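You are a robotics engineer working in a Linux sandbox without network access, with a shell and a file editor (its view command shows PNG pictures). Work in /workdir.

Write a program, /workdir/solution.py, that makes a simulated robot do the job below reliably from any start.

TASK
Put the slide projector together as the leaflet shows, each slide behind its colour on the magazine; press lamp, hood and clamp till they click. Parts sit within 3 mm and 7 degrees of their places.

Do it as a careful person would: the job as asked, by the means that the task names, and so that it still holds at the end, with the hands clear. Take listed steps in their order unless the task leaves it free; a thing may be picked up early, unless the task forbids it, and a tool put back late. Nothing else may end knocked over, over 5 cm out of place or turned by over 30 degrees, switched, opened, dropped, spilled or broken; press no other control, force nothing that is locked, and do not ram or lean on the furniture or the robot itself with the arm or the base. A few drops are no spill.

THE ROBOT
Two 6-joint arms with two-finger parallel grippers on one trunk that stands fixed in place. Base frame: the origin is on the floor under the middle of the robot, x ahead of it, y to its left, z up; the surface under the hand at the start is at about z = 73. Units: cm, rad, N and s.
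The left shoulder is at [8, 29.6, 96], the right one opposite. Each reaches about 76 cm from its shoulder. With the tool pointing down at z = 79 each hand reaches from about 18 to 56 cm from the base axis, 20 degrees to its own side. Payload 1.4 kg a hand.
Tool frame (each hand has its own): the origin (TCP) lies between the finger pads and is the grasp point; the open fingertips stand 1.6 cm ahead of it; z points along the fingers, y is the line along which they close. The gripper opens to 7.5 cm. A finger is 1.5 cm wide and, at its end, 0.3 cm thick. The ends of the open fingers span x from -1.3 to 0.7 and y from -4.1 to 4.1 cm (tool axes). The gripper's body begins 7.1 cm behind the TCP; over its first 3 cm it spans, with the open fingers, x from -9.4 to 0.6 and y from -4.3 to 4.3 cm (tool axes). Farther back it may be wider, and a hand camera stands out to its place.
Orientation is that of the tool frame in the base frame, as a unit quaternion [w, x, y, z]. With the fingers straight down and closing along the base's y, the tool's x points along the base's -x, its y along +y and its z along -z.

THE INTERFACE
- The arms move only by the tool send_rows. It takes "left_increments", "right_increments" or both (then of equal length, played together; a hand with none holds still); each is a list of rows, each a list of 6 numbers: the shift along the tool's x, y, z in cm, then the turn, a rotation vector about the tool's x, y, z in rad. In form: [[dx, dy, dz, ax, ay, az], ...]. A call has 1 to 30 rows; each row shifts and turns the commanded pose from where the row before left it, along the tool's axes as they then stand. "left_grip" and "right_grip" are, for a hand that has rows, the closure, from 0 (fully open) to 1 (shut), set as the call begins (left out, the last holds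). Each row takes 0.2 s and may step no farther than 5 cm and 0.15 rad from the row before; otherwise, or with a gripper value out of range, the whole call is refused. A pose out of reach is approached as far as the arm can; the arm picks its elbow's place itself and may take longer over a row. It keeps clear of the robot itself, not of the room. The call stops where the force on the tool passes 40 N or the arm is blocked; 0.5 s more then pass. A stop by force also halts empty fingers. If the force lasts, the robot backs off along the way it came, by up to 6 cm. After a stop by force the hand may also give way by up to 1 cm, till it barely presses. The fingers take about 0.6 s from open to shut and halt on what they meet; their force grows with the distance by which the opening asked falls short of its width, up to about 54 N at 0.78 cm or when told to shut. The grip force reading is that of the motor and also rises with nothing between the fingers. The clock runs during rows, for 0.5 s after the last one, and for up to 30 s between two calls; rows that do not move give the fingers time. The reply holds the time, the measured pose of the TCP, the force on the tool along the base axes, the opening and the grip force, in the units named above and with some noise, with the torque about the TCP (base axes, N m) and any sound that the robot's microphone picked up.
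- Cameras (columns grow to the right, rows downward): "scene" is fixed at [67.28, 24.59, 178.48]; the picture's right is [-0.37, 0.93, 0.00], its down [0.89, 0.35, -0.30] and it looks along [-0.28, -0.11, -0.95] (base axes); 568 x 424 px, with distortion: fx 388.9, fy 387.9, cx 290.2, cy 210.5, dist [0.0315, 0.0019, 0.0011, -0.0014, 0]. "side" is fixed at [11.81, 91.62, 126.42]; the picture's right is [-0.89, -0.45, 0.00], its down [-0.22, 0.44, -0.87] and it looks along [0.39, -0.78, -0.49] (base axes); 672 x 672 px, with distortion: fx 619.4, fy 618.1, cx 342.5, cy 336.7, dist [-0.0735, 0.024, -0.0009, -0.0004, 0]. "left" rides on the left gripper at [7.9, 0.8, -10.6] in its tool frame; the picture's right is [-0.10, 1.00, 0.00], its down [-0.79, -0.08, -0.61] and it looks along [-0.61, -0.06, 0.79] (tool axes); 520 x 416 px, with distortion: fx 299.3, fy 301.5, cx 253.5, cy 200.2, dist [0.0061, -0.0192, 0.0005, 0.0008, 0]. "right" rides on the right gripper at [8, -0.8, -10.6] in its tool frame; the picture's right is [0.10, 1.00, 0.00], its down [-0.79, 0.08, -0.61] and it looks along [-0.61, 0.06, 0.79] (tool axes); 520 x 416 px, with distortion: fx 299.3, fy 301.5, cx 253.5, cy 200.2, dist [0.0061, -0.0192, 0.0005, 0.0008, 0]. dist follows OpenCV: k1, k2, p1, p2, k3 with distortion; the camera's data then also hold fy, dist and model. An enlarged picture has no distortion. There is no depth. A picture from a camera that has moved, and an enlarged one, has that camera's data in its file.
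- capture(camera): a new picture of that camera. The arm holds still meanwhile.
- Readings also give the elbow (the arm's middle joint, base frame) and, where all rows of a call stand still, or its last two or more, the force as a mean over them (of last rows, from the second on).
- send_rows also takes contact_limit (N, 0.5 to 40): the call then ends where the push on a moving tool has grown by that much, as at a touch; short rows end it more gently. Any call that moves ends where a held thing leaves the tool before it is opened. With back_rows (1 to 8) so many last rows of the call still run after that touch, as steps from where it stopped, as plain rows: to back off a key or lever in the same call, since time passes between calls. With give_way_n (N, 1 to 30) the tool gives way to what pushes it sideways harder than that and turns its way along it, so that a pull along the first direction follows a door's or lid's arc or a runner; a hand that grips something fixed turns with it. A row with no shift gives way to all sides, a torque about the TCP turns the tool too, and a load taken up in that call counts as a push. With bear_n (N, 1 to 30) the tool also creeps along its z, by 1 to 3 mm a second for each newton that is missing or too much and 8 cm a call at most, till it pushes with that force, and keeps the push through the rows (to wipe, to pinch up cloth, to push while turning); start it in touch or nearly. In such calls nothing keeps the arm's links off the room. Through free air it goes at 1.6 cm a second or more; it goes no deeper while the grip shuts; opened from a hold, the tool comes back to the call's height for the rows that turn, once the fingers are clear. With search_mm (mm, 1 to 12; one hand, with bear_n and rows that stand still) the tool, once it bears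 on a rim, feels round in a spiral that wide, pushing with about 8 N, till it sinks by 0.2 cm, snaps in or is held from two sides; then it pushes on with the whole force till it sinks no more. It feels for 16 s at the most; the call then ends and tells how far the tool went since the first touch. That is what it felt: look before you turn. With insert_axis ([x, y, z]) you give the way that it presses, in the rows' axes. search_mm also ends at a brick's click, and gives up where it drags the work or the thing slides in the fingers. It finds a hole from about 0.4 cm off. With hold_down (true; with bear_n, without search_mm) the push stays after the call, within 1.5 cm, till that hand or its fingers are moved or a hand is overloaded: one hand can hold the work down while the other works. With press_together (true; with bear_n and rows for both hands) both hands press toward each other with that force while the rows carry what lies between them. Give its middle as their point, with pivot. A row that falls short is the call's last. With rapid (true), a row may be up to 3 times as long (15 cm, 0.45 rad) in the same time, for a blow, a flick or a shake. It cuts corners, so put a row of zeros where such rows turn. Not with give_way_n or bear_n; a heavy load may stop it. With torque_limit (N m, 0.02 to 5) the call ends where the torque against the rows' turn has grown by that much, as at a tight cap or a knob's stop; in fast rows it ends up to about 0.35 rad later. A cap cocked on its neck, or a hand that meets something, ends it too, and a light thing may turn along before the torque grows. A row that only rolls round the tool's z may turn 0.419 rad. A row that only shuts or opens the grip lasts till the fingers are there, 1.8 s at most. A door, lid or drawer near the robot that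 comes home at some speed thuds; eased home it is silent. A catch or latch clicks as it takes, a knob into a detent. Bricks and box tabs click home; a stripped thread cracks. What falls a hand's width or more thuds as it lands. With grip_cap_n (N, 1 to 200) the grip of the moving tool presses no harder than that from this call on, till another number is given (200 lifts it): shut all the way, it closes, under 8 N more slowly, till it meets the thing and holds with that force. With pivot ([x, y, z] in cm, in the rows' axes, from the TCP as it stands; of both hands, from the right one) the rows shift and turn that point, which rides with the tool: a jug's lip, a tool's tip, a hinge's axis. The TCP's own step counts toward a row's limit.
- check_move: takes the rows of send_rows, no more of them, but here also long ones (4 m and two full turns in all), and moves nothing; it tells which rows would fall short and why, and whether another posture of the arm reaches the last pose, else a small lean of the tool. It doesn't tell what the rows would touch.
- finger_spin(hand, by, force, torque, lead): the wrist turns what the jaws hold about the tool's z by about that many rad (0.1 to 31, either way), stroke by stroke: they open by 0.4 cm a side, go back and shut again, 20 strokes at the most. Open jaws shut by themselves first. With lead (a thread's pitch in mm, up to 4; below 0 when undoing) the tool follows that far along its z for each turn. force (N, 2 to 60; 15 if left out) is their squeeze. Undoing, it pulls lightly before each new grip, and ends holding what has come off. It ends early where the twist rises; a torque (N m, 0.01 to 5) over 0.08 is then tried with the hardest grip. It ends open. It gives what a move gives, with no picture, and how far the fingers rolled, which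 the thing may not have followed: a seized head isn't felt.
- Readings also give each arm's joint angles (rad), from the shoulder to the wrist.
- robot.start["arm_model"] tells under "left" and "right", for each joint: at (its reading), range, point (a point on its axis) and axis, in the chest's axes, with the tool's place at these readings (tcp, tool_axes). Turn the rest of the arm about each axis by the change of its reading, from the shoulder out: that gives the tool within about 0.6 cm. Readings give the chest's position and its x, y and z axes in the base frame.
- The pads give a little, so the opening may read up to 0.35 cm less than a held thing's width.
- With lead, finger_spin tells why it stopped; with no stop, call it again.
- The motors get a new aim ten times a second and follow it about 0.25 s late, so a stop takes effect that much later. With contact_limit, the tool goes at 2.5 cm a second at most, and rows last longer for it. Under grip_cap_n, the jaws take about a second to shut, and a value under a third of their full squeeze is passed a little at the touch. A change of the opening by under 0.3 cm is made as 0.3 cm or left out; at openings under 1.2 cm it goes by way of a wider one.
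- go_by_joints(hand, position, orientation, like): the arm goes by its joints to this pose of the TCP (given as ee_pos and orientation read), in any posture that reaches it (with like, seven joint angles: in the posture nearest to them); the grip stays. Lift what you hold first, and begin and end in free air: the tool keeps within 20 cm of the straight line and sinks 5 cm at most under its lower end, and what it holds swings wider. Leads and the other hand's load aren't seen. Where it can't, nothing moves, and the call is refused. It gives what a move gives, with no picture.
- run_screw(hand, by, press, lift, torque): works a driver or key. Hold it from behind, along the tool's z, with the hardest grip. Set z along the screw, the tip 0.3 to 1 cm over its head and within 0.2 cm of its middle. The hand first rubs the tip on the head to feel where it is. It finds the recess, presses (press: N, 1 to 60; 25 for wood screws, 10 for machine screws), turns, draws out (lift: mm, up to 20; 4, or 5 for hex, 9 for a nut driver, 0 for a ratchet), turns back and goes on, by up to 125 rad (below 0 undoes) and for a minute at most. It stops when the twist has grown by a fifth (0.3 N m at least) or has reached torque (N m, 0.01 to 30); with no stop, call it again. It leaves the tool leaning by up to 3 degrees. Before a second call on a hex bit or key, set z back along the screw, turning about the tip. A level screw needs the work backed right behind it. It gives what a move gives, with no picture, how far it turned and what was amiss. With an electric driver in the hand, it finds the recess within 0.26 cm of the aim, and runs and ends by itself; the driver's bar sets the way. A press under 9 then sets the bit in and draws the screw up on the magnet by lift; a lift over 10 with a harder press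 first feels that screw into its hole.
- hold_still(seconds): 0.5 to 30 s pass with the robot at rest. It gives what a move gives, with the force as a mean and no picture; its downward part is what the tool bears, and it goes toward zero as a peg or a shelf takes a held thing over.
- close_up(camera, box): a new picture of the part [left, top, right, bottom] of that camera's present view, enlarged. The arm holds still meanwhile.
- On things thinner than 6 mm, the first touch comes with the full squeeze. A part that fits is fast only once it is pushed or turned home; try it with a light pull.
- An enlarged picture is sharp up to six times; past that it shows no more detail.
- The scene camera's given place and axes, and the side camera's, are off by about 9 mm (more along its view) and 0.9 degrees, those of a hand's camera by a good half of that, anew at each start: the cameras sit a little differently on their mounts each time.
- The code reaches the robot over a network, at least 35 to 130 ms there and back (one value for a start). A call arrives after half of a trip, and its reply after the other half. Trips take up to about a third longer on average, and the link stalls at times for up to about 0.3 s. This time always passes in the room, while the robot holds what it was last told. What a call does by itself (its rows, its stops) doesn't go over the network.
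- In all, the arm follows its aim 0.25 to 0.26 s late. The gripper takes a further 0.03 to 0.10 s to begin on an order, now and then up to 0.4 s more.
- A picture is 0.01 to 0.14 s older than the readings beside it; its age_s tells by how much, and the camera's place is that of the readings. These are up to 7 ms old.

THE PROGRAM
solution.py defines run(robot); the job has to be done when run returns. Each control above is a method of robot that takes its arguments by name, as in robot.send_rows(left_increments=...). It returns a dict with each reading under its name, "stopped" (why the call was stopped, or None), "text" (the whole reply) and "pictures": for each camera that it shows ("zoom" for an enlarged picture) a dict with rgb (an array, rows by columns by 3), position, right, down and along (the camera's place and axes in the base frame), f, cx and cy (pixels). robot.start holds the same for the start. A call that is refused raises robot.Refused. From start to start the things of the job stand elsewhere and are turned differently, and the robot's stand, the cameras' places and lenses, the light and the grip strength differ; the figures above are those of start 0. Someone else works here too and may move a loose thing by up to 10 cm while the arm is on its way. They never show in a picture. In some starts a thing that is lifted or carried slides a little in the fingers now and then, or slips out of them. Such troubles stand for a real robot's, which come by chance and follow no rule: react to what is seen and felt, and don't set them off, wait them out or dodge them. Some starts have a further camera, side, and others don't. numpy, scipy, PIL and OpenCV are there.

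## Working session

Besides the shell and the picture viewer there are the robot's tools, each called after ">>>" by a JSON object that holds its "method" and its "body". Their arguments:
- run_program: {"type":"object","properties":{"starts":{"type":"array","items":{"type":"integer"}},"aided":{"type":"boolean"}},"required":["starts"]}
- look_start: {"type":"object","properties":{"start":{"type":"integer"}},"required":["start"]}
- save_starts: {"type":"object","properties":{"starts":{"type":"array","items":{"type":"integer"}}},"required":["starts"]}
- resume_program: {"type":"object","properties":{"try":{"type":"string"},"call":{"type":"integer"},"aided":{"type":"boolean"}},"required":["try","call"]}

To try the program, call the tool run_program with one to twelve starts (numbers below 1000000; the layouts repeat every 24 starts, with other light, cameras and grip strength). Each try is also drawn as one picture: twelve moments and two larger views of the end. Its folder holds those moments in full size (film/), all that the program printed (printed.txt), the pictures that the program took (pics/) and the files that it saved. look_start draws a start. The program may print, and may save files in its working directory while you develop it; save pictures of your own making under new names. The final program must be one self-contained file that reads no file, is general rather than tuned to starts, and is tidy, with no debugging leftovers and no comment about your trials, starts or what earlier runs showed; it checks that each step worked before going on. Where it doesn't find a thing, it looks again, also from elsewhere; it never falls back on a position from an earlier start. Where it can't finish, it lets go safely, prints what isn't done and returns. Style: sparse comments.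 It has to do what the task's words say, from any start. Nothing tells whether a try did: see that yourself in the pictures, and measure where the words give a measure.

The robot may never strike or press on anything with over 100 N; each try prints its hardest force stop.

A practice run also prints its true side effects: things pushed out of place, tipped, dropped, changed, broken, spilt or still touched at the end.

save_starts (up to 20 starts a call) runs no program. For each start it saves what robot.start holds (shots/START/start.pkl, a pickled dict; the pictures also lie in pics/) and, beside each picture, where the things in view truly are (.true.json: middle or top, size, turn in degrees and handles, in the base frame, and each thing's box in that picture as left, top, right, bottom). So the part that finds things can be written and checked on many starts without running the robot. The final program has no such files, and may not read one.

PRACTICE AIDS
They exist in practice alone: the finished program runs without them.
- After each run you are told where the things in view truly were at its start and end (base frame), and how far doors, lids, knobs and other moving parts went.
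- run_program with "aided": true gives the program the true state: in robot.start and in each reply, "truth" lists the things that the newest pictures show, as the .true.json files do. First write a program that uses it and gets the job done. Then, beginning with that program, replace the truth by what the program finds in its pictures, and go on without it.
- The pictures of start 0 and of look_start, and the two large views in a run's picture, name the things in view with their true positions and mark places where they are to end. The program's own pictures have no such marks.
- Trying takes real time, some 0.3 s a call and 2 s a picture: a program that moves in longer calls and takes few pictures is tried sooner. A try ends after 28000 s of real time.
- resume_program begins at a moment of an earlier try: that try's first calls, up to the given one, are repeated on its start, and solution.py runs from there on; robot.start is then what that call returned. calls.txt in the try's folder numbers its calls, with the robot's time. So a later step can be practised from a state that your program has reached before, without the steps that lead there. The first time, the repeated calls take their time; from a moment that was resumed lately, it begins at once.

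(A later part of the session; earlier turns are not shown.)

```bash
cd /workdir && cat src/plan.py
```

```text
DOWN = np.diag([-1.0, 1, -1])


def hand_points():
    """Points on the hand: place at zero opening, the side of the finger they move with, and the room they need."""
    out = []
    for z in [*np.arange(1.55, -3, -0.38), *np.arange(-3.5, -7, -0.9)]:
        back, thick = np.interp(-z, [-1.55, 5.3], [-0.6, -9.4]), np.interp(-z, [-1.55, 1.1, 5.3], [0.3, 0.8, 2.4])
        for x in np.linspace(0.7, back, int((0.7 - back) / (0.4 if z > -3 else 1.0)) + 2):
            room = 0.13 + 0.06 * max(-z, 0)
            out += [(x, s * y, z, s, room) for s in SIGNS for y in (max(-0.03 * z, 0), thick)]
    out += [(x, y, z, 0, 0.7) for x in np.linspace(-9.4, 0.7, 6) for y in np.linspace(-4.3, 4.3, 6) for z in (-7.1, -9)]
    out += [(x - 4.4, y, z, 0, 0.9) for z, r in ((-11, 3.2), (-13.5, 3.2), (-16, 4), (-18.5, 4.2), (-21, 4.2), (-25, 4)) for x, y in circle(r, n=10)]
    out += [(x, 0, -12.4, 0, 1.2) for x in (0, 2, 4, 6)] + [(-9.3, y, -11, 0, 0.7) for y in (-1.6, 1.6)]
    out += [(8.7 + x, y, -12.1 + z, 0, 0.6) for x, z in circle(1.5, n=4) for y in (-1.8, 0, 1.8)]
    out = np.array(out)
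    out = out[bunched(out[:, :3] + np.outer(out[:, 3], 9 * EY))]
    return out[:, :3], out[:, 3], out[:, 4]


HAND, FINGER_SIDE, ROOM = hand_points()
PAD = (FINGER_SIDE != 0) & (np.abs(HAND[:, 1]) < 0.06) & (HAND[:, 2] > -1.5)
HULL = HAND[ConvexHull(HAND).vertices]
TIPS = np.array([(x, y, 1.5) for x in (-0.3, 0.5) for y in (-0.1, 0.1)])
TIGHT, SWAY = 0.5 * ROOM - 0.05, 0.02 * np.maximum(-HAND[:, 2], 0)


def hand_at(opening):
    return HAND + np.outer(FINGER_SIDE * opening / 2, EY)


def clearance(T, points, room, scene, limit=0.3):
    """For each pose, the least distance from the table and from the things that its points keep beyond their room; exact up to limit."""
    T, fill = np.float32(T).reshape(-1, 4, 4), np.minimum(np.arange(-(-len(points) // BUNCH) * BUNCH), len(points) - 1).reshape(-1, BUNCH)
    points, room = np.float32(points)[fill], np.broadcast_to(np.float32(room), len(points))[fill]
    middle = (points.min(1) + points.max(1)) / 2
    size = (np.linalg.norm(points - middle[:, None], axis=2) + room).max(1) + limit
    centres, least = middle @ T[:, :3, :3].transpose(0, 2, 1) + T[:, None, :3, 3], np.full(len(T), limit, np.float32)
    i, j = np.nonzero(centres[..., 2] < TOP + size)
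    np.minimum.at(least, i, ((points[j] @ T[i, 2, :3, None])[..., 0] + T[i, 2, 3:] - TOP - room[j]).min(1))
    i, j = np.nonzero((centres[..., 2] < TOP + 14 + size) & (least > -1)[:, None])
    low, high = (centres[i, j] - size[j, None]).T.copy(), (centres[i, j] + size[j, None]).T.copy()
    for model, pose in scene:
        corners = apply(pose, model.corners)
        k = np.flatnonzero(np.all([(high[n] > corners[:, n].min()) & (low[n] < corners[:, n].max()) for n in range(3)], 0))
        if len(k):
            gaps = model.distance(apply(inv(pose), centres[i[k], j[k]]))
            k = k[(gaps < size[j[k]] + 0.1) & (least[i[k]] > -0.1)]
            local = np.float32(inv(pose)) @ T[i[k]]
            P = points[j[k]] @ local[:, :3, :3].transpose(0, 2, 1) + local[:, None, :3, 3]
            np.minimum.at(least, i[k], (model.distance(P) - room[j[k]]).min(1))
    return least


def raised(T, way):
    out = T.copy()
    out[..., :3, 3] += way
    return out


def leaning(yaw, tilt=0.0):
    """Fingers pointing down, then leant toward a heading, with the camera behind them."""
    return rot(EZ, yaw) @ rot(EY, -tilt) @ DOWN


def heading(arm, point):
    x, y = (point - arm.kin.base)[:2]
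    return np.arctan2(y, x)


def on_tips(point, yaws, tilts, rolls):
    """Tool poses whose shut fingertips rest on a point."""
    turns = [leaning(yaw, tilt) @ rot(EZ, roll) for yaw, tilt, roll in product(yaws, np.radians(tilts), np.radians(rolls))]
    return np.array([frame(R, point - R @ np.average(TIPS, 0, np.exp(-TIPS @ R[2] / 0.1))) for R in turns])


def way_out(T):
    """The direction in which open fingers leave a part: between straight up and straight back."""
    y, z = T[..., :3, 1], T[..., :3, 2]
    return unit(EZ - y * y[..., 2:] - z)


class Grasps:
    """The ways of holding one kind of part: tool poses in the part's frame, with width and cost."""

    def __init__(self, poses, widths, costs):
        self.poses, self.widths, self.costs = map(np.array, (poses, widths, costs))

    @classmethod
    def around(cls, model, families):
        """Each family is a closing axis, a width, points on the part, spots on the pads that meet them, and a cost."""
        poses, widths, costs = [], [], []
        for axis, width, anchors, spots, cost in families:
            first = np.cross(axis, EZ if abs(axis[2]) < 0.5 else EX)
            zs = [rot(axis, a) @ first for a in np.radians(np.arange(0, 360, 7.5))]
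            R = np.array([np.column_stack([np.cross(s * axis, z), s * axis, z]) for z in zs for s in SIGNS])
            for x, z, least, dearer in spots:
                T = np.array([frame(r, anchor - r @ [x, 0, z]) for anchor in anchors for r in R])
                gaps = model.distance(hand_at(width + 0.3) @ T[:, :3, :3].transpose(0, 2, 1) + T[:, None, :3, 3])
                touch = np.minimum(*[(gaps[:, PAD & (FINGER_SIDE == s)] < 0.28).sum(1) for s in SIGNS])
                good = ((gaps - np.where(FINGER_SIDE, 0.05, ROOM)).min(1) > 0) & (touch >= least)
                lever = np.linalg.norm(np.cross(T[:, :3, 3] + z * T[:, :3, 2] - model.centre, axis)[:, :2], axis=1)
                poses.append(T[good])
                widths.append(np.full(good.sum(), width))
                costs.append((cost + dearer + 2.0 / np.maximum(touch, 1) + 0.04 * lever)[good])
        return cls(*map(np.concatenate, (poses, widths, costs)))


FULL, TIP, CORNERS = [(-0.2, 0.75, 5, 0)], [(0.05, 1.1, 3, 0.4)], [(0.55, 1.4, 1, 0.6), (-0.45, 1.4, 1, 0.6)]


def plate_grasps(thickness, inset, edge_cost):
    ring = [(0, y, z) for y in (-inset, 0, inset) for z in (-inset, 0, inset) if y or z]
    along, spots = (-1.6, -0.8, 0, 0.8, 1.6), FULL + TIP + CORNERS
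    return [(EX, thickness, ring, FULL, 0), (EY, 5.0, [(0, 0, v) for v in along], spots, edge_cost), (EZ, 5.0, [(0, v, 0) for v in along], spots, edge_cost)]


def spins(axis, count):
    return [turn(axis, 2 * np.pi * k / count) for k in range(count)]


FAMILIES = {
    'lamp': [(EY, 2.2, [(0, 0, z) for z in (2.6, 3.2, 3.8, 4.5)], FULL + TIP, 0), (EZ, 6.0, [(0, 0, 3.0)], FULL + TIP, 1.0)],
    'mirror': plate_grasps(0.6, 1.6, 0.6), 'filter': plate_grasps(0.4, 1.6, 0.6), 'condenser': plate_grasps(0.78, 2.0, 0),
    **{c: plate_grasps(0.3, 1.65, 1.5) for c in LABELS},
    'hood': [(EY, 2.9, [(x, 0, z) for x in (-4.1, -3, -1.8, -0.5, 1, 2.2) for z in (7.7, 8.05)], FULL + TIP, 0)],
    'lens': [(EY, 3.82, [(x, 0, 0) for x in (-1.6, -1, -0.5, 0, 0.4)], FULL + TIP, 0), (EY, 4.36, [(2.7, 0, 0)], FULL + TIP, 0.5),
             (EY, 4.3, [(3.4, 0, 0), (-3.3, 0, 0)], FULL + TIP, 0.7)],
    'clamp': [(EY, 5.38, [(x, 0, z) for x in (-0.6, 0, 0.6) for z in (0.9, 1.6, 2.3, 3.1)], FULL, 0),
              *[(EY, 0.7, [(x, s * 2.34, z) for x in (-0.6, 0.6) for z in (0.9, 1.7)], FULL + TIP, 1) for s in SIGNS],
              (EZ, 0.64, [(x, y, 3.45) for x in (-0.6, 0.6) for y in (-1, 0, 1)], FULL + TIP, 1),
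              (EZ, 3.77, [(x, s * 2.34, 1.885) for x in (-0.5, 0.5) for s in SIGNS], FULL, 1),
              (EX, 2.46, [(0, y, 3.2) for y in (-2.2, 0, 2.2)], FULL + TIP, 0.5)],
    'magazine': [(EY, 5.67, [(x, 0, 1.7) for x in (-4, -2, 0, 2, 4)], FULL, 0), (EX, 0.32, [(-5.5, y, 1.8) for y in (-0.6, 0.6)], FULL, 1.5),
                 *[(EY, 0.9, [(x, s * 2.38, 1.6) for x in (-2.25, -0.75, 0.75, 2.25)], FULL, 0.7) for s in SIGNS]],
    'projector': [(EX, 0.8, [(GATE_X, AXIS_Y + y, 8.7) for y in (-2.4, -1.2, 0, 1.2, 2.4)], FULL, 0),
                  (EY, 6.4, [(GATE_X, AXIS_Y, 6.2)], FULL, 1.5), (EY, 6.4, [(GATE_X, AXIS_Y, 8.2)], FULL, 2.0)]}
SQUARE = [a @ b for a in spins(EX, 4) for b in spins(EZ, 2)]
ALIKE = {'lamp': spins(EZ, 36), 'lens': spins(EX, 36), 'mirror': spins(EX, 4), 'filter': SQUARE, 'condenser': SQUARE, 'clamp': spins(EZ, 2),
         'hood': [np.eye(4)], 'magazine': [np.eye(4)], **{c: [a @ b for a in spins(EX, 2) for b in spins(EZ, 2)] for c in LABELS}}
ROUND = {'lamp': EZ, 'lens': EX}
STANDS = {'lamp': [turn(EY, np.pi / 2)], 'lens': [np.eye(4)], 'hood': [np.eye(4)], 'magazine': [np.eye(4)],
          'condenser': [*spins(EX, 4), *spins(EY, 4)[1::2]], 'clamp': spins(EY, 4), **{c: spins(EY, 4)[1::2] for c in ('mirror', 'filter', *LABELS)}}
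HOLDERS = [(tray, (x, HOLDER_Y, BOARD + 2.5), half, 1.9) for tray, slots in (('optics tray', OPTICS_HOLDERS), ('slide tray', SLIDE_HOLDERS)) for x, half in slots]
HOLDERS += [('projector', (x, AXIS_Y, AXIS_Z), half, 2.5) for x, half in SLOTS.values()]
PICK_GAP, DROP_GAP, BACK_OFF, REGRASP = 0.45, 0.28, 5.0, 2.5


@lru_cache(None)
def grasps_of(kind):
    return Grasps.around(MODELS[kind], FAMILIES[kind])


def ease(arm, T, lift):
    """The cost of working at tool poses: infinite out of reach, least upright and well within it."""
    q, spare, free = arm.solve(T)
    cost = np.full(len(T), np.inf)
    k = np.flatnonzero((spare > 0.5) & (free > 0.06))
    for way in (lift * EZ, BACK_OFF * way_out(T[k])) if len(k) else ():
        _, more_spare, more_free = arm.solve(raised(T[k], way))
        spare[k], free[k] = np.minimum(spare[k], more_spare + 0.3), np.minimum(free[k], more_free + 0.02)
    tips = T[:, :2, 3:] + T[:, :2, :3] @ np.array([arm.kin.wrist, (10, 0, -12), (0, 0, 1.5)]).T - arm.kin.base[:2, None]
    k = (spare > 0.5) & (free > 0.06) & (tips[:, 0, 0] > 8) & (np.linalg.norm(tips, axis=1) > [15, 13, 16]).all(1)
    cost[k] = (np.maximum(1.2 - spare / 3, 0) ** 2 + np.maximum(1 - free / 0.25, 0) ** 2 + 2.0 * (1 + T[:, 2, 2]) ** 2 + 0.5 * (1 + T[:, 2, 2]))[k]
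    return cost


class Station:
    """Like poses of a part at one place, with the cost of each grasp there, by arm, in the best of them."""

    def __init__(self, kind, poses, gaps=PICK_GAP, extra=0.0, holder=None, stops=(1.0,), skews=0.0):
        self.model, self.poses, self.holder, self.stops = MODELS[kind], np.array(poses), holder, stops
        self.gaps, self.extra, self.skews = [np.broadcast_to(x, len(poses)) for x in (gaps, extra, skews)]

    def estimate(self, arms, grasps):
        """Costs by arm, pose and grasp, with nothing in the way but the table."""
        T = (self.poses[:, None] @ grasps.poses).reshape(-1, 4, 4)
        cost, k = np.full((len(arms), len(T)), np.inf), np.flatnonzero(T[:, 2, 2] < -0.3)
        k = k[(T[k, 2, :3] @ HULL.T).min(1) + T[k, 2, 3] > TOP - 0.15]
        cost[:, k] = [ease(arm, T[k], max(self.stops[0] + 1, 3)) for arm in arms] if len(k) else 0
        return cost.reshape(len(arms), len(self.poses), -1) + self.extra[:, None]

    def rate(self, arms, scene, grasps, itself=(), room=ROOM):
        T = (self.poses[:, None] @ grasps.poses).reshape(-1, 4, 4)
        opening = np.minimum(grasps.widths + 2 * self.gaps[:, None], 7.5).ravel()
        cost = self.estimate(arms, grasps).reshape(len(arms), -1)
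        for width in np.unique(opening):
            k, least = np.flatnonzero((opening == width) & np.isfinite(cost).any(0)), NEAR
            for back, up in ((0, 0.2), (1.2, 0), (2.8, 0), (BACK_OFF, 0), (0, 2.5)):
                least = np.minimum(least, clearance(raised(T[k], back * way_out(T[k]) + up * EZ), hand_at(width), room, [*scene, *itself * (up < 1)]))
                cost[:, k[least <= 0]] = np.inf
                k, least = k[least > 0], least[least > 0]
            cost[:, k] += 0.8 * np.maximum(1 - np.minimum(least, clearance(raised(T[k], 0.2 * EZ), hand_at(width), room + SWAY, scene)) / 0.3, 0)
        cost = cost.reshape(len(arms), len(self.poses), -1)
        self.grasps, self.cost, self.best = grasps, cost.min(1), cost.argmin(1)
        return self

    def tool(self, a, g):
        k = self.best[a, g]
        return self.poses[k] @ self.grasps.poses[g], min(self.grasps.widths[g] + 2 * self.gaps[k], 7.5)


def lying(thing):
    """The pose of a thing; a round one is spun so that its y axis is level."""
    T, axis = thing.pose, ROUND.get(thing.kind)
    level = np.cross(EZ, T[:3, :3] @ axis) if axis is not None else np.zeros(3)
    return T @ frame(Rot.align_vectors([axis, unit(level) @ T[:3, :3]], [axis, EY])[0].as_matrix()) if np.linalg.norm(level) > 0.3 else T


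def twists(kind):
    return [turn(ROUND[kind], a) for a in np.radians([0, 25, -25, 180, 155, 205])] if kind in ROUND else [np.eye(4)]


def swung(thing, angle):
    """The poses of a thing turned on the spot: about its middle and, if it is round, about either end."""
    ends = [s * 0.7 * thing.model.radius * thing.pose[:3, :3] @ ROUND[thing.kind] for s in SIGNS if thing.kind in ROUND]
    return [shift(P) @ turn(EZ, angle) @ shift(-P) @ lying(thing) @ S for P in thing.centre + [np.zeros(3), *ends] for S in twists(thing.kind)]


def start_station(thing, rough):
    """Where a part is taken; if rough, also with the fingers barely open, or askew so that they turn it as they close."""
    poses = [lying(thing) @ S for S in (ALIKE[thing.kind] if thing.kind in ROUND else [np.eye(4)])]
    ways = [(T, PICK_GAP, 0, 0) for T in poses] + [(T, 0.24, 1.0, 0) for T in poses if rough]
    if rough and thing.parent is None:
        ways += [(T, 0.5 + 3 * a, 1.5 + 4 * a * a, s * a) for a in np.radians([12, 24, 36, 48]) for s in SIGNS for T in swung(thing, s * a)]
    poses, gaps, extra, skews = zip(*ways)
    return Station(thing.kind, poses, gaps, extra, skews=skews)


def resting(model, R, P):
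    return frame(R, P - [*(R @ model.centre)[:2], (model.points @ R[2]).min()])


def on_table(world, P, margin):
    return cv2.pointPolygonTest(np.float32(world.outline[:, :2]), (float(P[0]), float(P[1])), True) > margin


def free_spots(world, thing, scene, count=8):
    """Level places, well inside the table or a tray, that are far from everything and handy for an arm."""
    size = np.sort(thing.model.high.max(0) - thing.model.centre)[1]
    ring = np.column_stack([circle(size + 0.3, n=8), np.zeros(8)])
    spots = [(x, y, level) for x in np.arange(27, 64, 2.0) for y in np.arange(-58, 74, 2.0) for level in [world.level([x, y, TOP])]
             if on_table(world, (x, y), size + 3) and (world.level(ring + [x, y, TOP]) == level).all()]
    T, room = np.array([shift(p) for p in spots]), np.zeros(len(spots))
    for radius in [0.4 * size, *(size + np.arange(0, 8))]:
        points = np.array([(x, y, z + 0.25 * max(radius - size, 0)) for x, y in circle(radius, n=int(4 * radius) + 4) for z in (0.7, 2.5)])
        free = clearance(T, points, 0.55, scene) > 0
        T, room = (T[free], room[free]) if radius <= size + 0.1 else (T, room + free * (room >= radius - size - 1.1))
    spots, chosen = T[:, :3, 3], []
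    for n, arm in enumerate(world.arms):
        reach = np.linalg.norm(spots[:, :2] - arm.kin.base[:2], axis=1)
        for P in spots[np.argsort(np.maximum(reach - 50, 0) ** 2 / 25 + np.maximum(34 - reach, 0) + 0.08 * np.linalg.norm(spots - thing.centre, axis=1) - room)]:
< truncated lines 255-268 >
... + 0.7 * model.corners)) == P[2]).all():
                out.append(Station(kind, [T @ S for S in twists(kind)], extra=far))
    for name, place, half, stop in HOLDERS:
        if name in world.things and kind in PLATES and 0.06 < half - model.high[0, 0] < 0.2:
            T = world[name].pose @ shift(place)
            if clearance(raised(T, 1.0 * EZ), skin, 0.5, world.scene([thing, world[name]]))[0] > 0:
                out += [Station(kind, [T @ S], DROP_GAP, 0.5 + (name == 'projector'), world[name], (stop,)) for S in SQUARE]
    return out


class Move:
    """One pick and place: the arm, the grasp, the two stations and the cost of all that is still to do."""

    def __init__(self, a, g, first, second, cost):
        self.a, self.g, self.first, self.second, self.cost = a, g, first, second, cost


class Stroke(Move):
    """A move in which the fingertips, bearing down with some force or none, lead a part along a way."""

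    def __init__(self, a, first, end, cost, way, force):
        super().__init__(a, 0, first, end, cost)
        self.way, self.force = way, force


def cheapest(cost):
    return np.unravel_index(cost.argmin(), cost.shape)


def shortlist(grasps, stations, ends):
    """For each turn of the tool, the grasps that best suit a way of resting together with another one or with an end."""
    ways = {tuple(s.poses[0][2, :3].round(1)): s for s in stations}.values()
    T = [s.poses[:, None] @ grasps.poses for s in ways]
    low = [(P[..., 2, :3] @ HULL.T).min(-1) + P[..., 2, 3] - (s.model.points @ s.poses[0][2, :3]).min() - s.poses[0][2, 3] for s, P in zip(ways, T)]
    stands = [np.where((h > -0.05) & (P[..., 2, 2] < -0.3), 3 * np.maximum(0.3 - h, 0), np.inf).min(0) for h, P in zip(low, T)]
    turns = np.unique(np.column_stack([grasps.poses[:, :3, 1:3].reshape(-1, 6), grasps.widths]).round(2) + 0.0, axis=0, return_inverse=True)[1].ravel()
    wanted = []
    for first, second in product(stands, [*stands, *ends]):
        cost = first + second + grasps.costs
        order = np.argsort(cost)[:np.isfinite(cost).sum()]
        wanted.append(order[np.unique(turns[order], return_index=True)[1]])
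    return np.unique(np.concatenate(wanted))


def connect(world, thing, start, goal, scene, room=ROOM):
    """The first move of the cheapest way between two rated stations, with up to three rests in between."""
    arms, grasps = world.arms, start.grasps
    taking, leaving = start.cost + grasps.costs, goal.cost + grasps.costs
    a, g = cheapest(taking + goal.cost)
    direct = Move(a, g, start, goal, taking[a, g] + goal.cost[a, g])
    if direct.cost <= taking.min() + leaving.min() + REGRASP:
        return direct
    stations = rests(world, thing, scene)
    if not stations:
        return direct
    wanted = shortlist(grasps, stations, [*start.cost, *goal.cost])
    some = Grasps(grasps.poses[wanted], grasps.widths[wanted], grasps.costs[wanted])
    cost, rated = np.float32([s.estimate(arms, some).min(1) for s in stations]), set()
    while True:
        holding, waiting = [leaving[:, wanted]], []
        for _ in range(3):
            waiting.append((cost + holding[-1]).min((1, 2)) + REGRASP)
            holding.append((cost + waiting[-1][:, None, None]).min(0) + some.costs)
        level, a, g = cheapest(total := np.array(holding[1:]) + start.cost[:, wanted])
        if total.min() >= direct.cost - 0.2:
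            return direct
        path = [(cost[:, a, g] + waiting[level]).argmin()]
        for n in range(level, 0, -1):
            path.append((cost[(slice(None), *cheapest(cost[path[-1]] + holding[n]))] + waiting[n - 1]).argmin())
        if rated.issuperset(path):
            return Move(a, wanted[g], start, stations[path[0]].rate(arms, scene, grasps, (), room), total.min())
        for k in set(path) - rated:
            cost[k] = stations[k].rate(arms, scene, some, (), room).cost
            rated.add(k)


def perches(thing, scene):
    """Spots near the corners of a part's top that fingertips can bear on."""
    steps, eye = np.arange(-thing.model.radius, thing.model.radius, 0.15), thing.centre + 500 * EZ
    rays = unit(lift(np.array(list(product(steps, steps))), -500))
    depth, which = [x.reshape(len(steps), -1) for x in cast(eye, rays, [(thing.model, thing.pose), *scene])[:2]]
    margin = 0.15 * cv2.distanceTransform(np.uint8((which == 0) & (np.hypot(*np.gradient(depth, 0.15)) < 0.3)), cv2.DIST_L2, 3).ravel()
    tops, spots = (eye + rays * depth.reshape(-1, 1))[margin > min(0.7 * margin.max(), 0.9)], [thing.centre]
    for _ in range(min(len(tops), 4)):
        spots.append(tops[np.linalg.norm((tops[:, None] - spots)[..., :2], axis=2).min(1).argmax()])
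    return spots[1:]


def trailing(thing, spot, way, swings, curves=False):
    """How a spot on a part and the part itself move, centimetre by centimetre, when the spot is led along."""
    spots, poses = [spot], [thing.pose]
    for _ in range(10):
        lever = (spots[-1] - apply(poses[-1], thing.model.centre)) * [1, 1, 0]
        angle = swings * np.cross(lever, way)[2] / (lever @ lever + 0.4 * thing.model.radius ** 2)
        poses.append(shift(spots[-1] + way) @ turn(EZ, angle) @ shift(-spots[-1]) @ poses[-1])
        spots.append(spots[-1] + way)
        way = rot(EZ, angle * curves) @ way
    return np.array(spots) - spot, np.array(poses)


def strokes(thing, arm, scene):
    """Ways to move a part without taking it: tool poses, opening, downward force, and the paths of the tool and of the part."""
    model, R, ways = thing.model, thing.pose[:3, :3], lift(circle(1, n=18), 0)
    halves, bottom = model.high.max(0) - model.centre, apply(thing.pose, model.points)[:, 2].min()
    yaws, tilts, rolls = heading(arm, thing.centre) + np.radians(np.arange(-45, 46, 15)), range(0, 76, 5), range(-90, 91, 30)
    if thing.kind in ROUND and abs((axis := R @ ROUND[thing.kind])[2]) < 0.5:
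        # What can roll is drawn along with the fingers astride it.
        for P, yaw in product(thing.centre + 0.7 * halves.min() * EZ + np.outer((-0.7, 0, 0.7), halves.max() * axis), yaws):
            if (square := abs(axis @ rot(EZ, yaw) @ EX)) > 0.75:
                yield on_tips(P, [yaw], tilts, [0]), 1.3 * halves.min() / square, 3.5, [trailing(thing, P, way, 0) for way in ways]
        return
    # Drawn by its top, a part tips unless it reaches well ahead of the fingers.
    for P in perches(thing, scene):
        ahead = (P + ways * 0.9 * (P[2] - bottom) - thing.centre) * [1, 1, 0] @ R
        yield on_tips(P, yaws[2:5], tilts, rolls), 0.0, 4.0, [trailing(thing, P, way, 0.3) for way in ways[(np.abs(ahead) < halves).all(1)]]
    level = np.argsort(np.abs(R[2]))[:2]
    for (i, j), s, t in product((level, level[::-1]), SIGNS, SIGNS):
        P, way = thing.centre + s * halves[i] * R[:, i] + t * (halves[j] - 1.2) * R[:, j], unit(-s * R[:, i] * [1, 1, 0])
        P[2] -= max(thing.centre[2] - bottom - 2.8, 0)
        if P[2] - bottom > 1 and model.distance(apply(inv(thing.pose), P[None]))[0] < 0.2:
            offsets, poses = trailing(thing, P, way, 1, True)
            yield on_tips(P - 1.5 * way, yaws[1:6], tilts, rolls), 0.0, 0.0, [(np.vstack([0 * way, offsets[1:n] + 1.3 * way]), poses[:n]) for n in (5, 7, 9, 11)]


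def plan_stroke(world, thing):
    """How to push or draw a part to where it can be taken better, at the cost of taking it there."""
    scene, skin, choices = world.scene([thing]), apply(thing.pose, thing.model.skin(0.8)), []
    skin = apply(inv(thing.pose), np.maximum(skin, [-np.inf, -np.inf, np.quantile(world.level(skin), 0.9) + 0.5]))
    for a, arm in enumerate(world.arms):
        for T, opening, force, paths in strokes(thing, arm, scene):
            hand, cost = hand_at(opening), ease(arm, T, 1.5)
            cost[clearance(raised(T, 0.25 * force * EZ), hand, 0.35 + 4 * SWAY, [(thing.model, thing.pose)]) <= 0] = np.inf
            T, cost = T[np.isfinite(cost)], cost[np.isfinite(cost)]
            for offsets, poses in paths if len(T) else ():
                room, tools = clearance(poses, skin, 0, scene), np.array([raised(T, way) for way in offsets])
                free = np.array([r > room[0] - 0.1 and on_table(world, P[:3, 3], thing.model.radius + 2) for r, P in zip(room, poses)])
                clear = np.minimum(clearance(tools, hand, TIGHT, scene), np.minimum(*arm.solve(tools.reshape(-1, 4, 4))[1:]) - 0.03) > 0
                lengths = np.cumprod(free[:, None] & clear.reshape(len(poses), -1), 0).sum(0) - 1
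                slant = 0 if force else np.linalg.norm(T[:, :3, 2] - unit(offsets[-1]), axis=1)
                if (n := lengths[k := np.argmax(lengths - 0.5 * cost - 1.5 * slant)]) > 1:
                    start = Station(thing.kind, [thing.pose], 0)
                    start.grasps, start.best = Grasps([inv(thing.pose) @ T[k]], [opening], [0]), np.zeros((2, 1), int)
                    far = max(np.linalg.norm((poses[n, :3, 3] - arm.kin.base)[:2]) - 45, 0)
                    strain = far / 12 + 0.2 * cost[k] + 0.03 * n + 0.04 * force * (T[k, 2, 3] - TOP)
                    choices.append(Stroke(a, start, Thing(thing.name, poses[n]), strain, offsets[:n + 1], force))
    choices, grasps = sorted(choices, key=lambda stroke: stroke.cost + stroke.force)[:40], grasps_of(thing.kind)
    for stroke in choices:
        there = start_station(stroke.second, False).rate(world.arms, scene, grasps, [(thing.model, stroke.second.pose)])
        stroke.cost += min((there.cost + grasps.costs).min(), 6)
    return min(choices, key=lambda stroke: stroke.cost, default=None)


def plan_pick(world, thing, goal, bias):
    """How to take a part on its way to a goal, or to shift it first; bias gives extra costs by arm and grasp."""
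    arms, scene, grasps = world.arms, world.scene([thing]), grasps_of(thing.kind)
    goal.rate(arms, scene, grasps)
    for rough in (False, True):
        start = start_station(thing, rough).rate(arms, scene, grasps, [(thing.model, thing.pose)])
        start.cost += bias
        move = connect(world, thing, start, goal, scene)
        if move.cost < 11:
            break
    strain = start.cost[move.a, move.g] + 1.5 * bool(start.skews[start.best[move.a, move.g]]) if np.isfinite(move.cost) else np.inf
    stroke = plan_stroke(world, thing) if strain > 3 and thing.parent is None and np.isfinite(goal.cost.min()) else None
    return stroke if stroke and stroke.cost < strain else move


def in_hand(world, thing, more=None):
    """A station that allows only the present hold, which comes first among its grasps."""
    arm, start = thing.parent, Station(thing.kind, [thing.pose])
    parts = [Grasps([inv(thing.local)], [arm.width], [0]), *([more] if more else [])]
    start.grasps = Grasps(*[np.concatenate([getattr(g, k) for g in parts]) for k in ('poses', 'widths', 'costs')])
    start.cost = np.full((2, len(start.grasps.poses)), np.inf)
    start.cost[world.arms.index(arm), 0] = 0
    return start


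def plan_rest(world, thing):
    """The easiest place to put a held part down."""
    a, start, scene = world.arms.index(thing.parent), in_hand(world, thing), world.scene([thing])
    moves = [Move(a, 0, start, s, s.rate(world.arms, scene, start.grasps, (), TIGHT - 0.1).cost[a, 0]) for s in rests(world, thing, scene)]
    return min(moves, key=lambda move: move.cost, default=Move(a, 0, start, start, np.inf))


def plan_place(world, thing, goal, firm):
    """Where to take a part as it now lies in the hand; straight to the goal only if the hold is firm."""
    start, scene = in_hand(world, thing, grasps_of(thing.kind)), world.scene([thing])
    goal.rate(world.arms, scene, start.grasps, (), TIGHT).cost[:, 0] += 0 if firm else np.inf
    move = connect(world, thing, start, goal, scene, TIGHT)
    return move if np.isfinite(move.cost) else plan_rest(world, thing)


# Where the hands work on the projector: the line along which they close, their points, and their most lean.
WORK = {'filter': (EX, [(-11, AXIS_Y, 9), (-0.6, AXIS_Y, 9)], 40), 'hood': (EY, [(HOOD_X, AXIS_Y, 12), (HOOD_X, AXIS_Y, 17)], 24),
        'clamp': (EY, [(CRADLE_X, AXIS_Y, 8), (CRADLE_X, AXIS_Y, 10)], 40), 'magazine': (EY, [(*WELL, 6)], 32),
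        'red': (EX, [(-3.5, WELL[1], 9), (5.5, WELL[1], 9)], 40)}


def pulls(world, done):
    """Free ways along the table for the projector, in the order of how well they bring it within reach."""
    projector = world['projector']
    steps = np.array([(-x, y, 0) for x in np.arange(0, 22.0) for y in np.arange(-10, 11, 2.0)])
    along = lambda ways: raised(np.tile(projector.pose, (len(ways), 1, 1)), ways)
    cost = 0.05 * np.linalg.norm(steps, axis=1) + 0.7 * steps.any(1)
    for name in set(WORK) - set(done):
        axis, points, most = WORK[name]
        turns = [rot(axis, a) @ rot(EZ, np.pi * (k + axis[0] / 2)) @ DOWN for a in np.radians(np.arange(-most, most + 1, 8)) for k in (0, 1)]
        T = along(steps)[:, None, None] @ np.array([[frame(R, P) for P in points] for R in turns])
        strains = np.array([ease(arm, T.reshape(-1, 4, 4), 3).reshape(T.shape[:3]).max(2).min(1) for arm in world.arms])
        strains[np.argmax([np.linalg.norm(arm.kin.base - world.things.get(name, projector).centre) for arm in world.arms])] += 1.2
        cost += np.minimum(strains.min(0), 4)
    corners, scene = rectangle(-13.2, 13.2, -8.5, 8.5), world.scene([projector, *world.riders(projector)])
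    rim = np.vstack([lift(np.linspace(a, b, 36), z) for a, b in zip(corners, np.roll(corners, 1, 0)) for z in (0.6, 2.4)])
    for step in steps[np.argsort(cost)]:
        path = along(np.outer(np.linspace(0, 1, 20), step))
        room = clearance(path, rim, 0, scene, 0.55)
        free = room.min() > room[0] - 0.12 and room[5:].min() > 0.05 and all(on_table(world, P, 0.5) for P in apply(path[-1], lift(corners, 0)))
        if free or not step.any():
            yield step


def plan_pull(world, done, helps=lambda: True):
    """The best way for the projector of those that pass a test with it there; none if it is best left alone."""
    projector, tried = world['projector'], []
    for step in pulls(world, done):
        if len(tried) < 20 and all(np.linalg.norm(step - other) > 1.9 for other in tried):
            home, projector.local = projector.local, raised(projector.local, step)
            good, projector.local = helps(), home
            if good:
                return step if step.any() else None
            tried.append(step)


def plan_haul(world, step, bias):
    """How to hold the projector for a pull."""
    projector, grasps = world['projector'], grasps_of('projector')
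    start = Station('projector', [projector.pose]).rate(world.arms, world.scene([projector]), grasps, [(projector.model, projector.pose)])
    end = Station('projector', [raised(projector.pose, step)]).rate(world.arms, world.scene([projector, *world.riders(projector)]), grasps)
    cost = start.cost + end.cost + grasps.costs + bias
    return Move(*cheapest(cost), start, end, cost.min())
```

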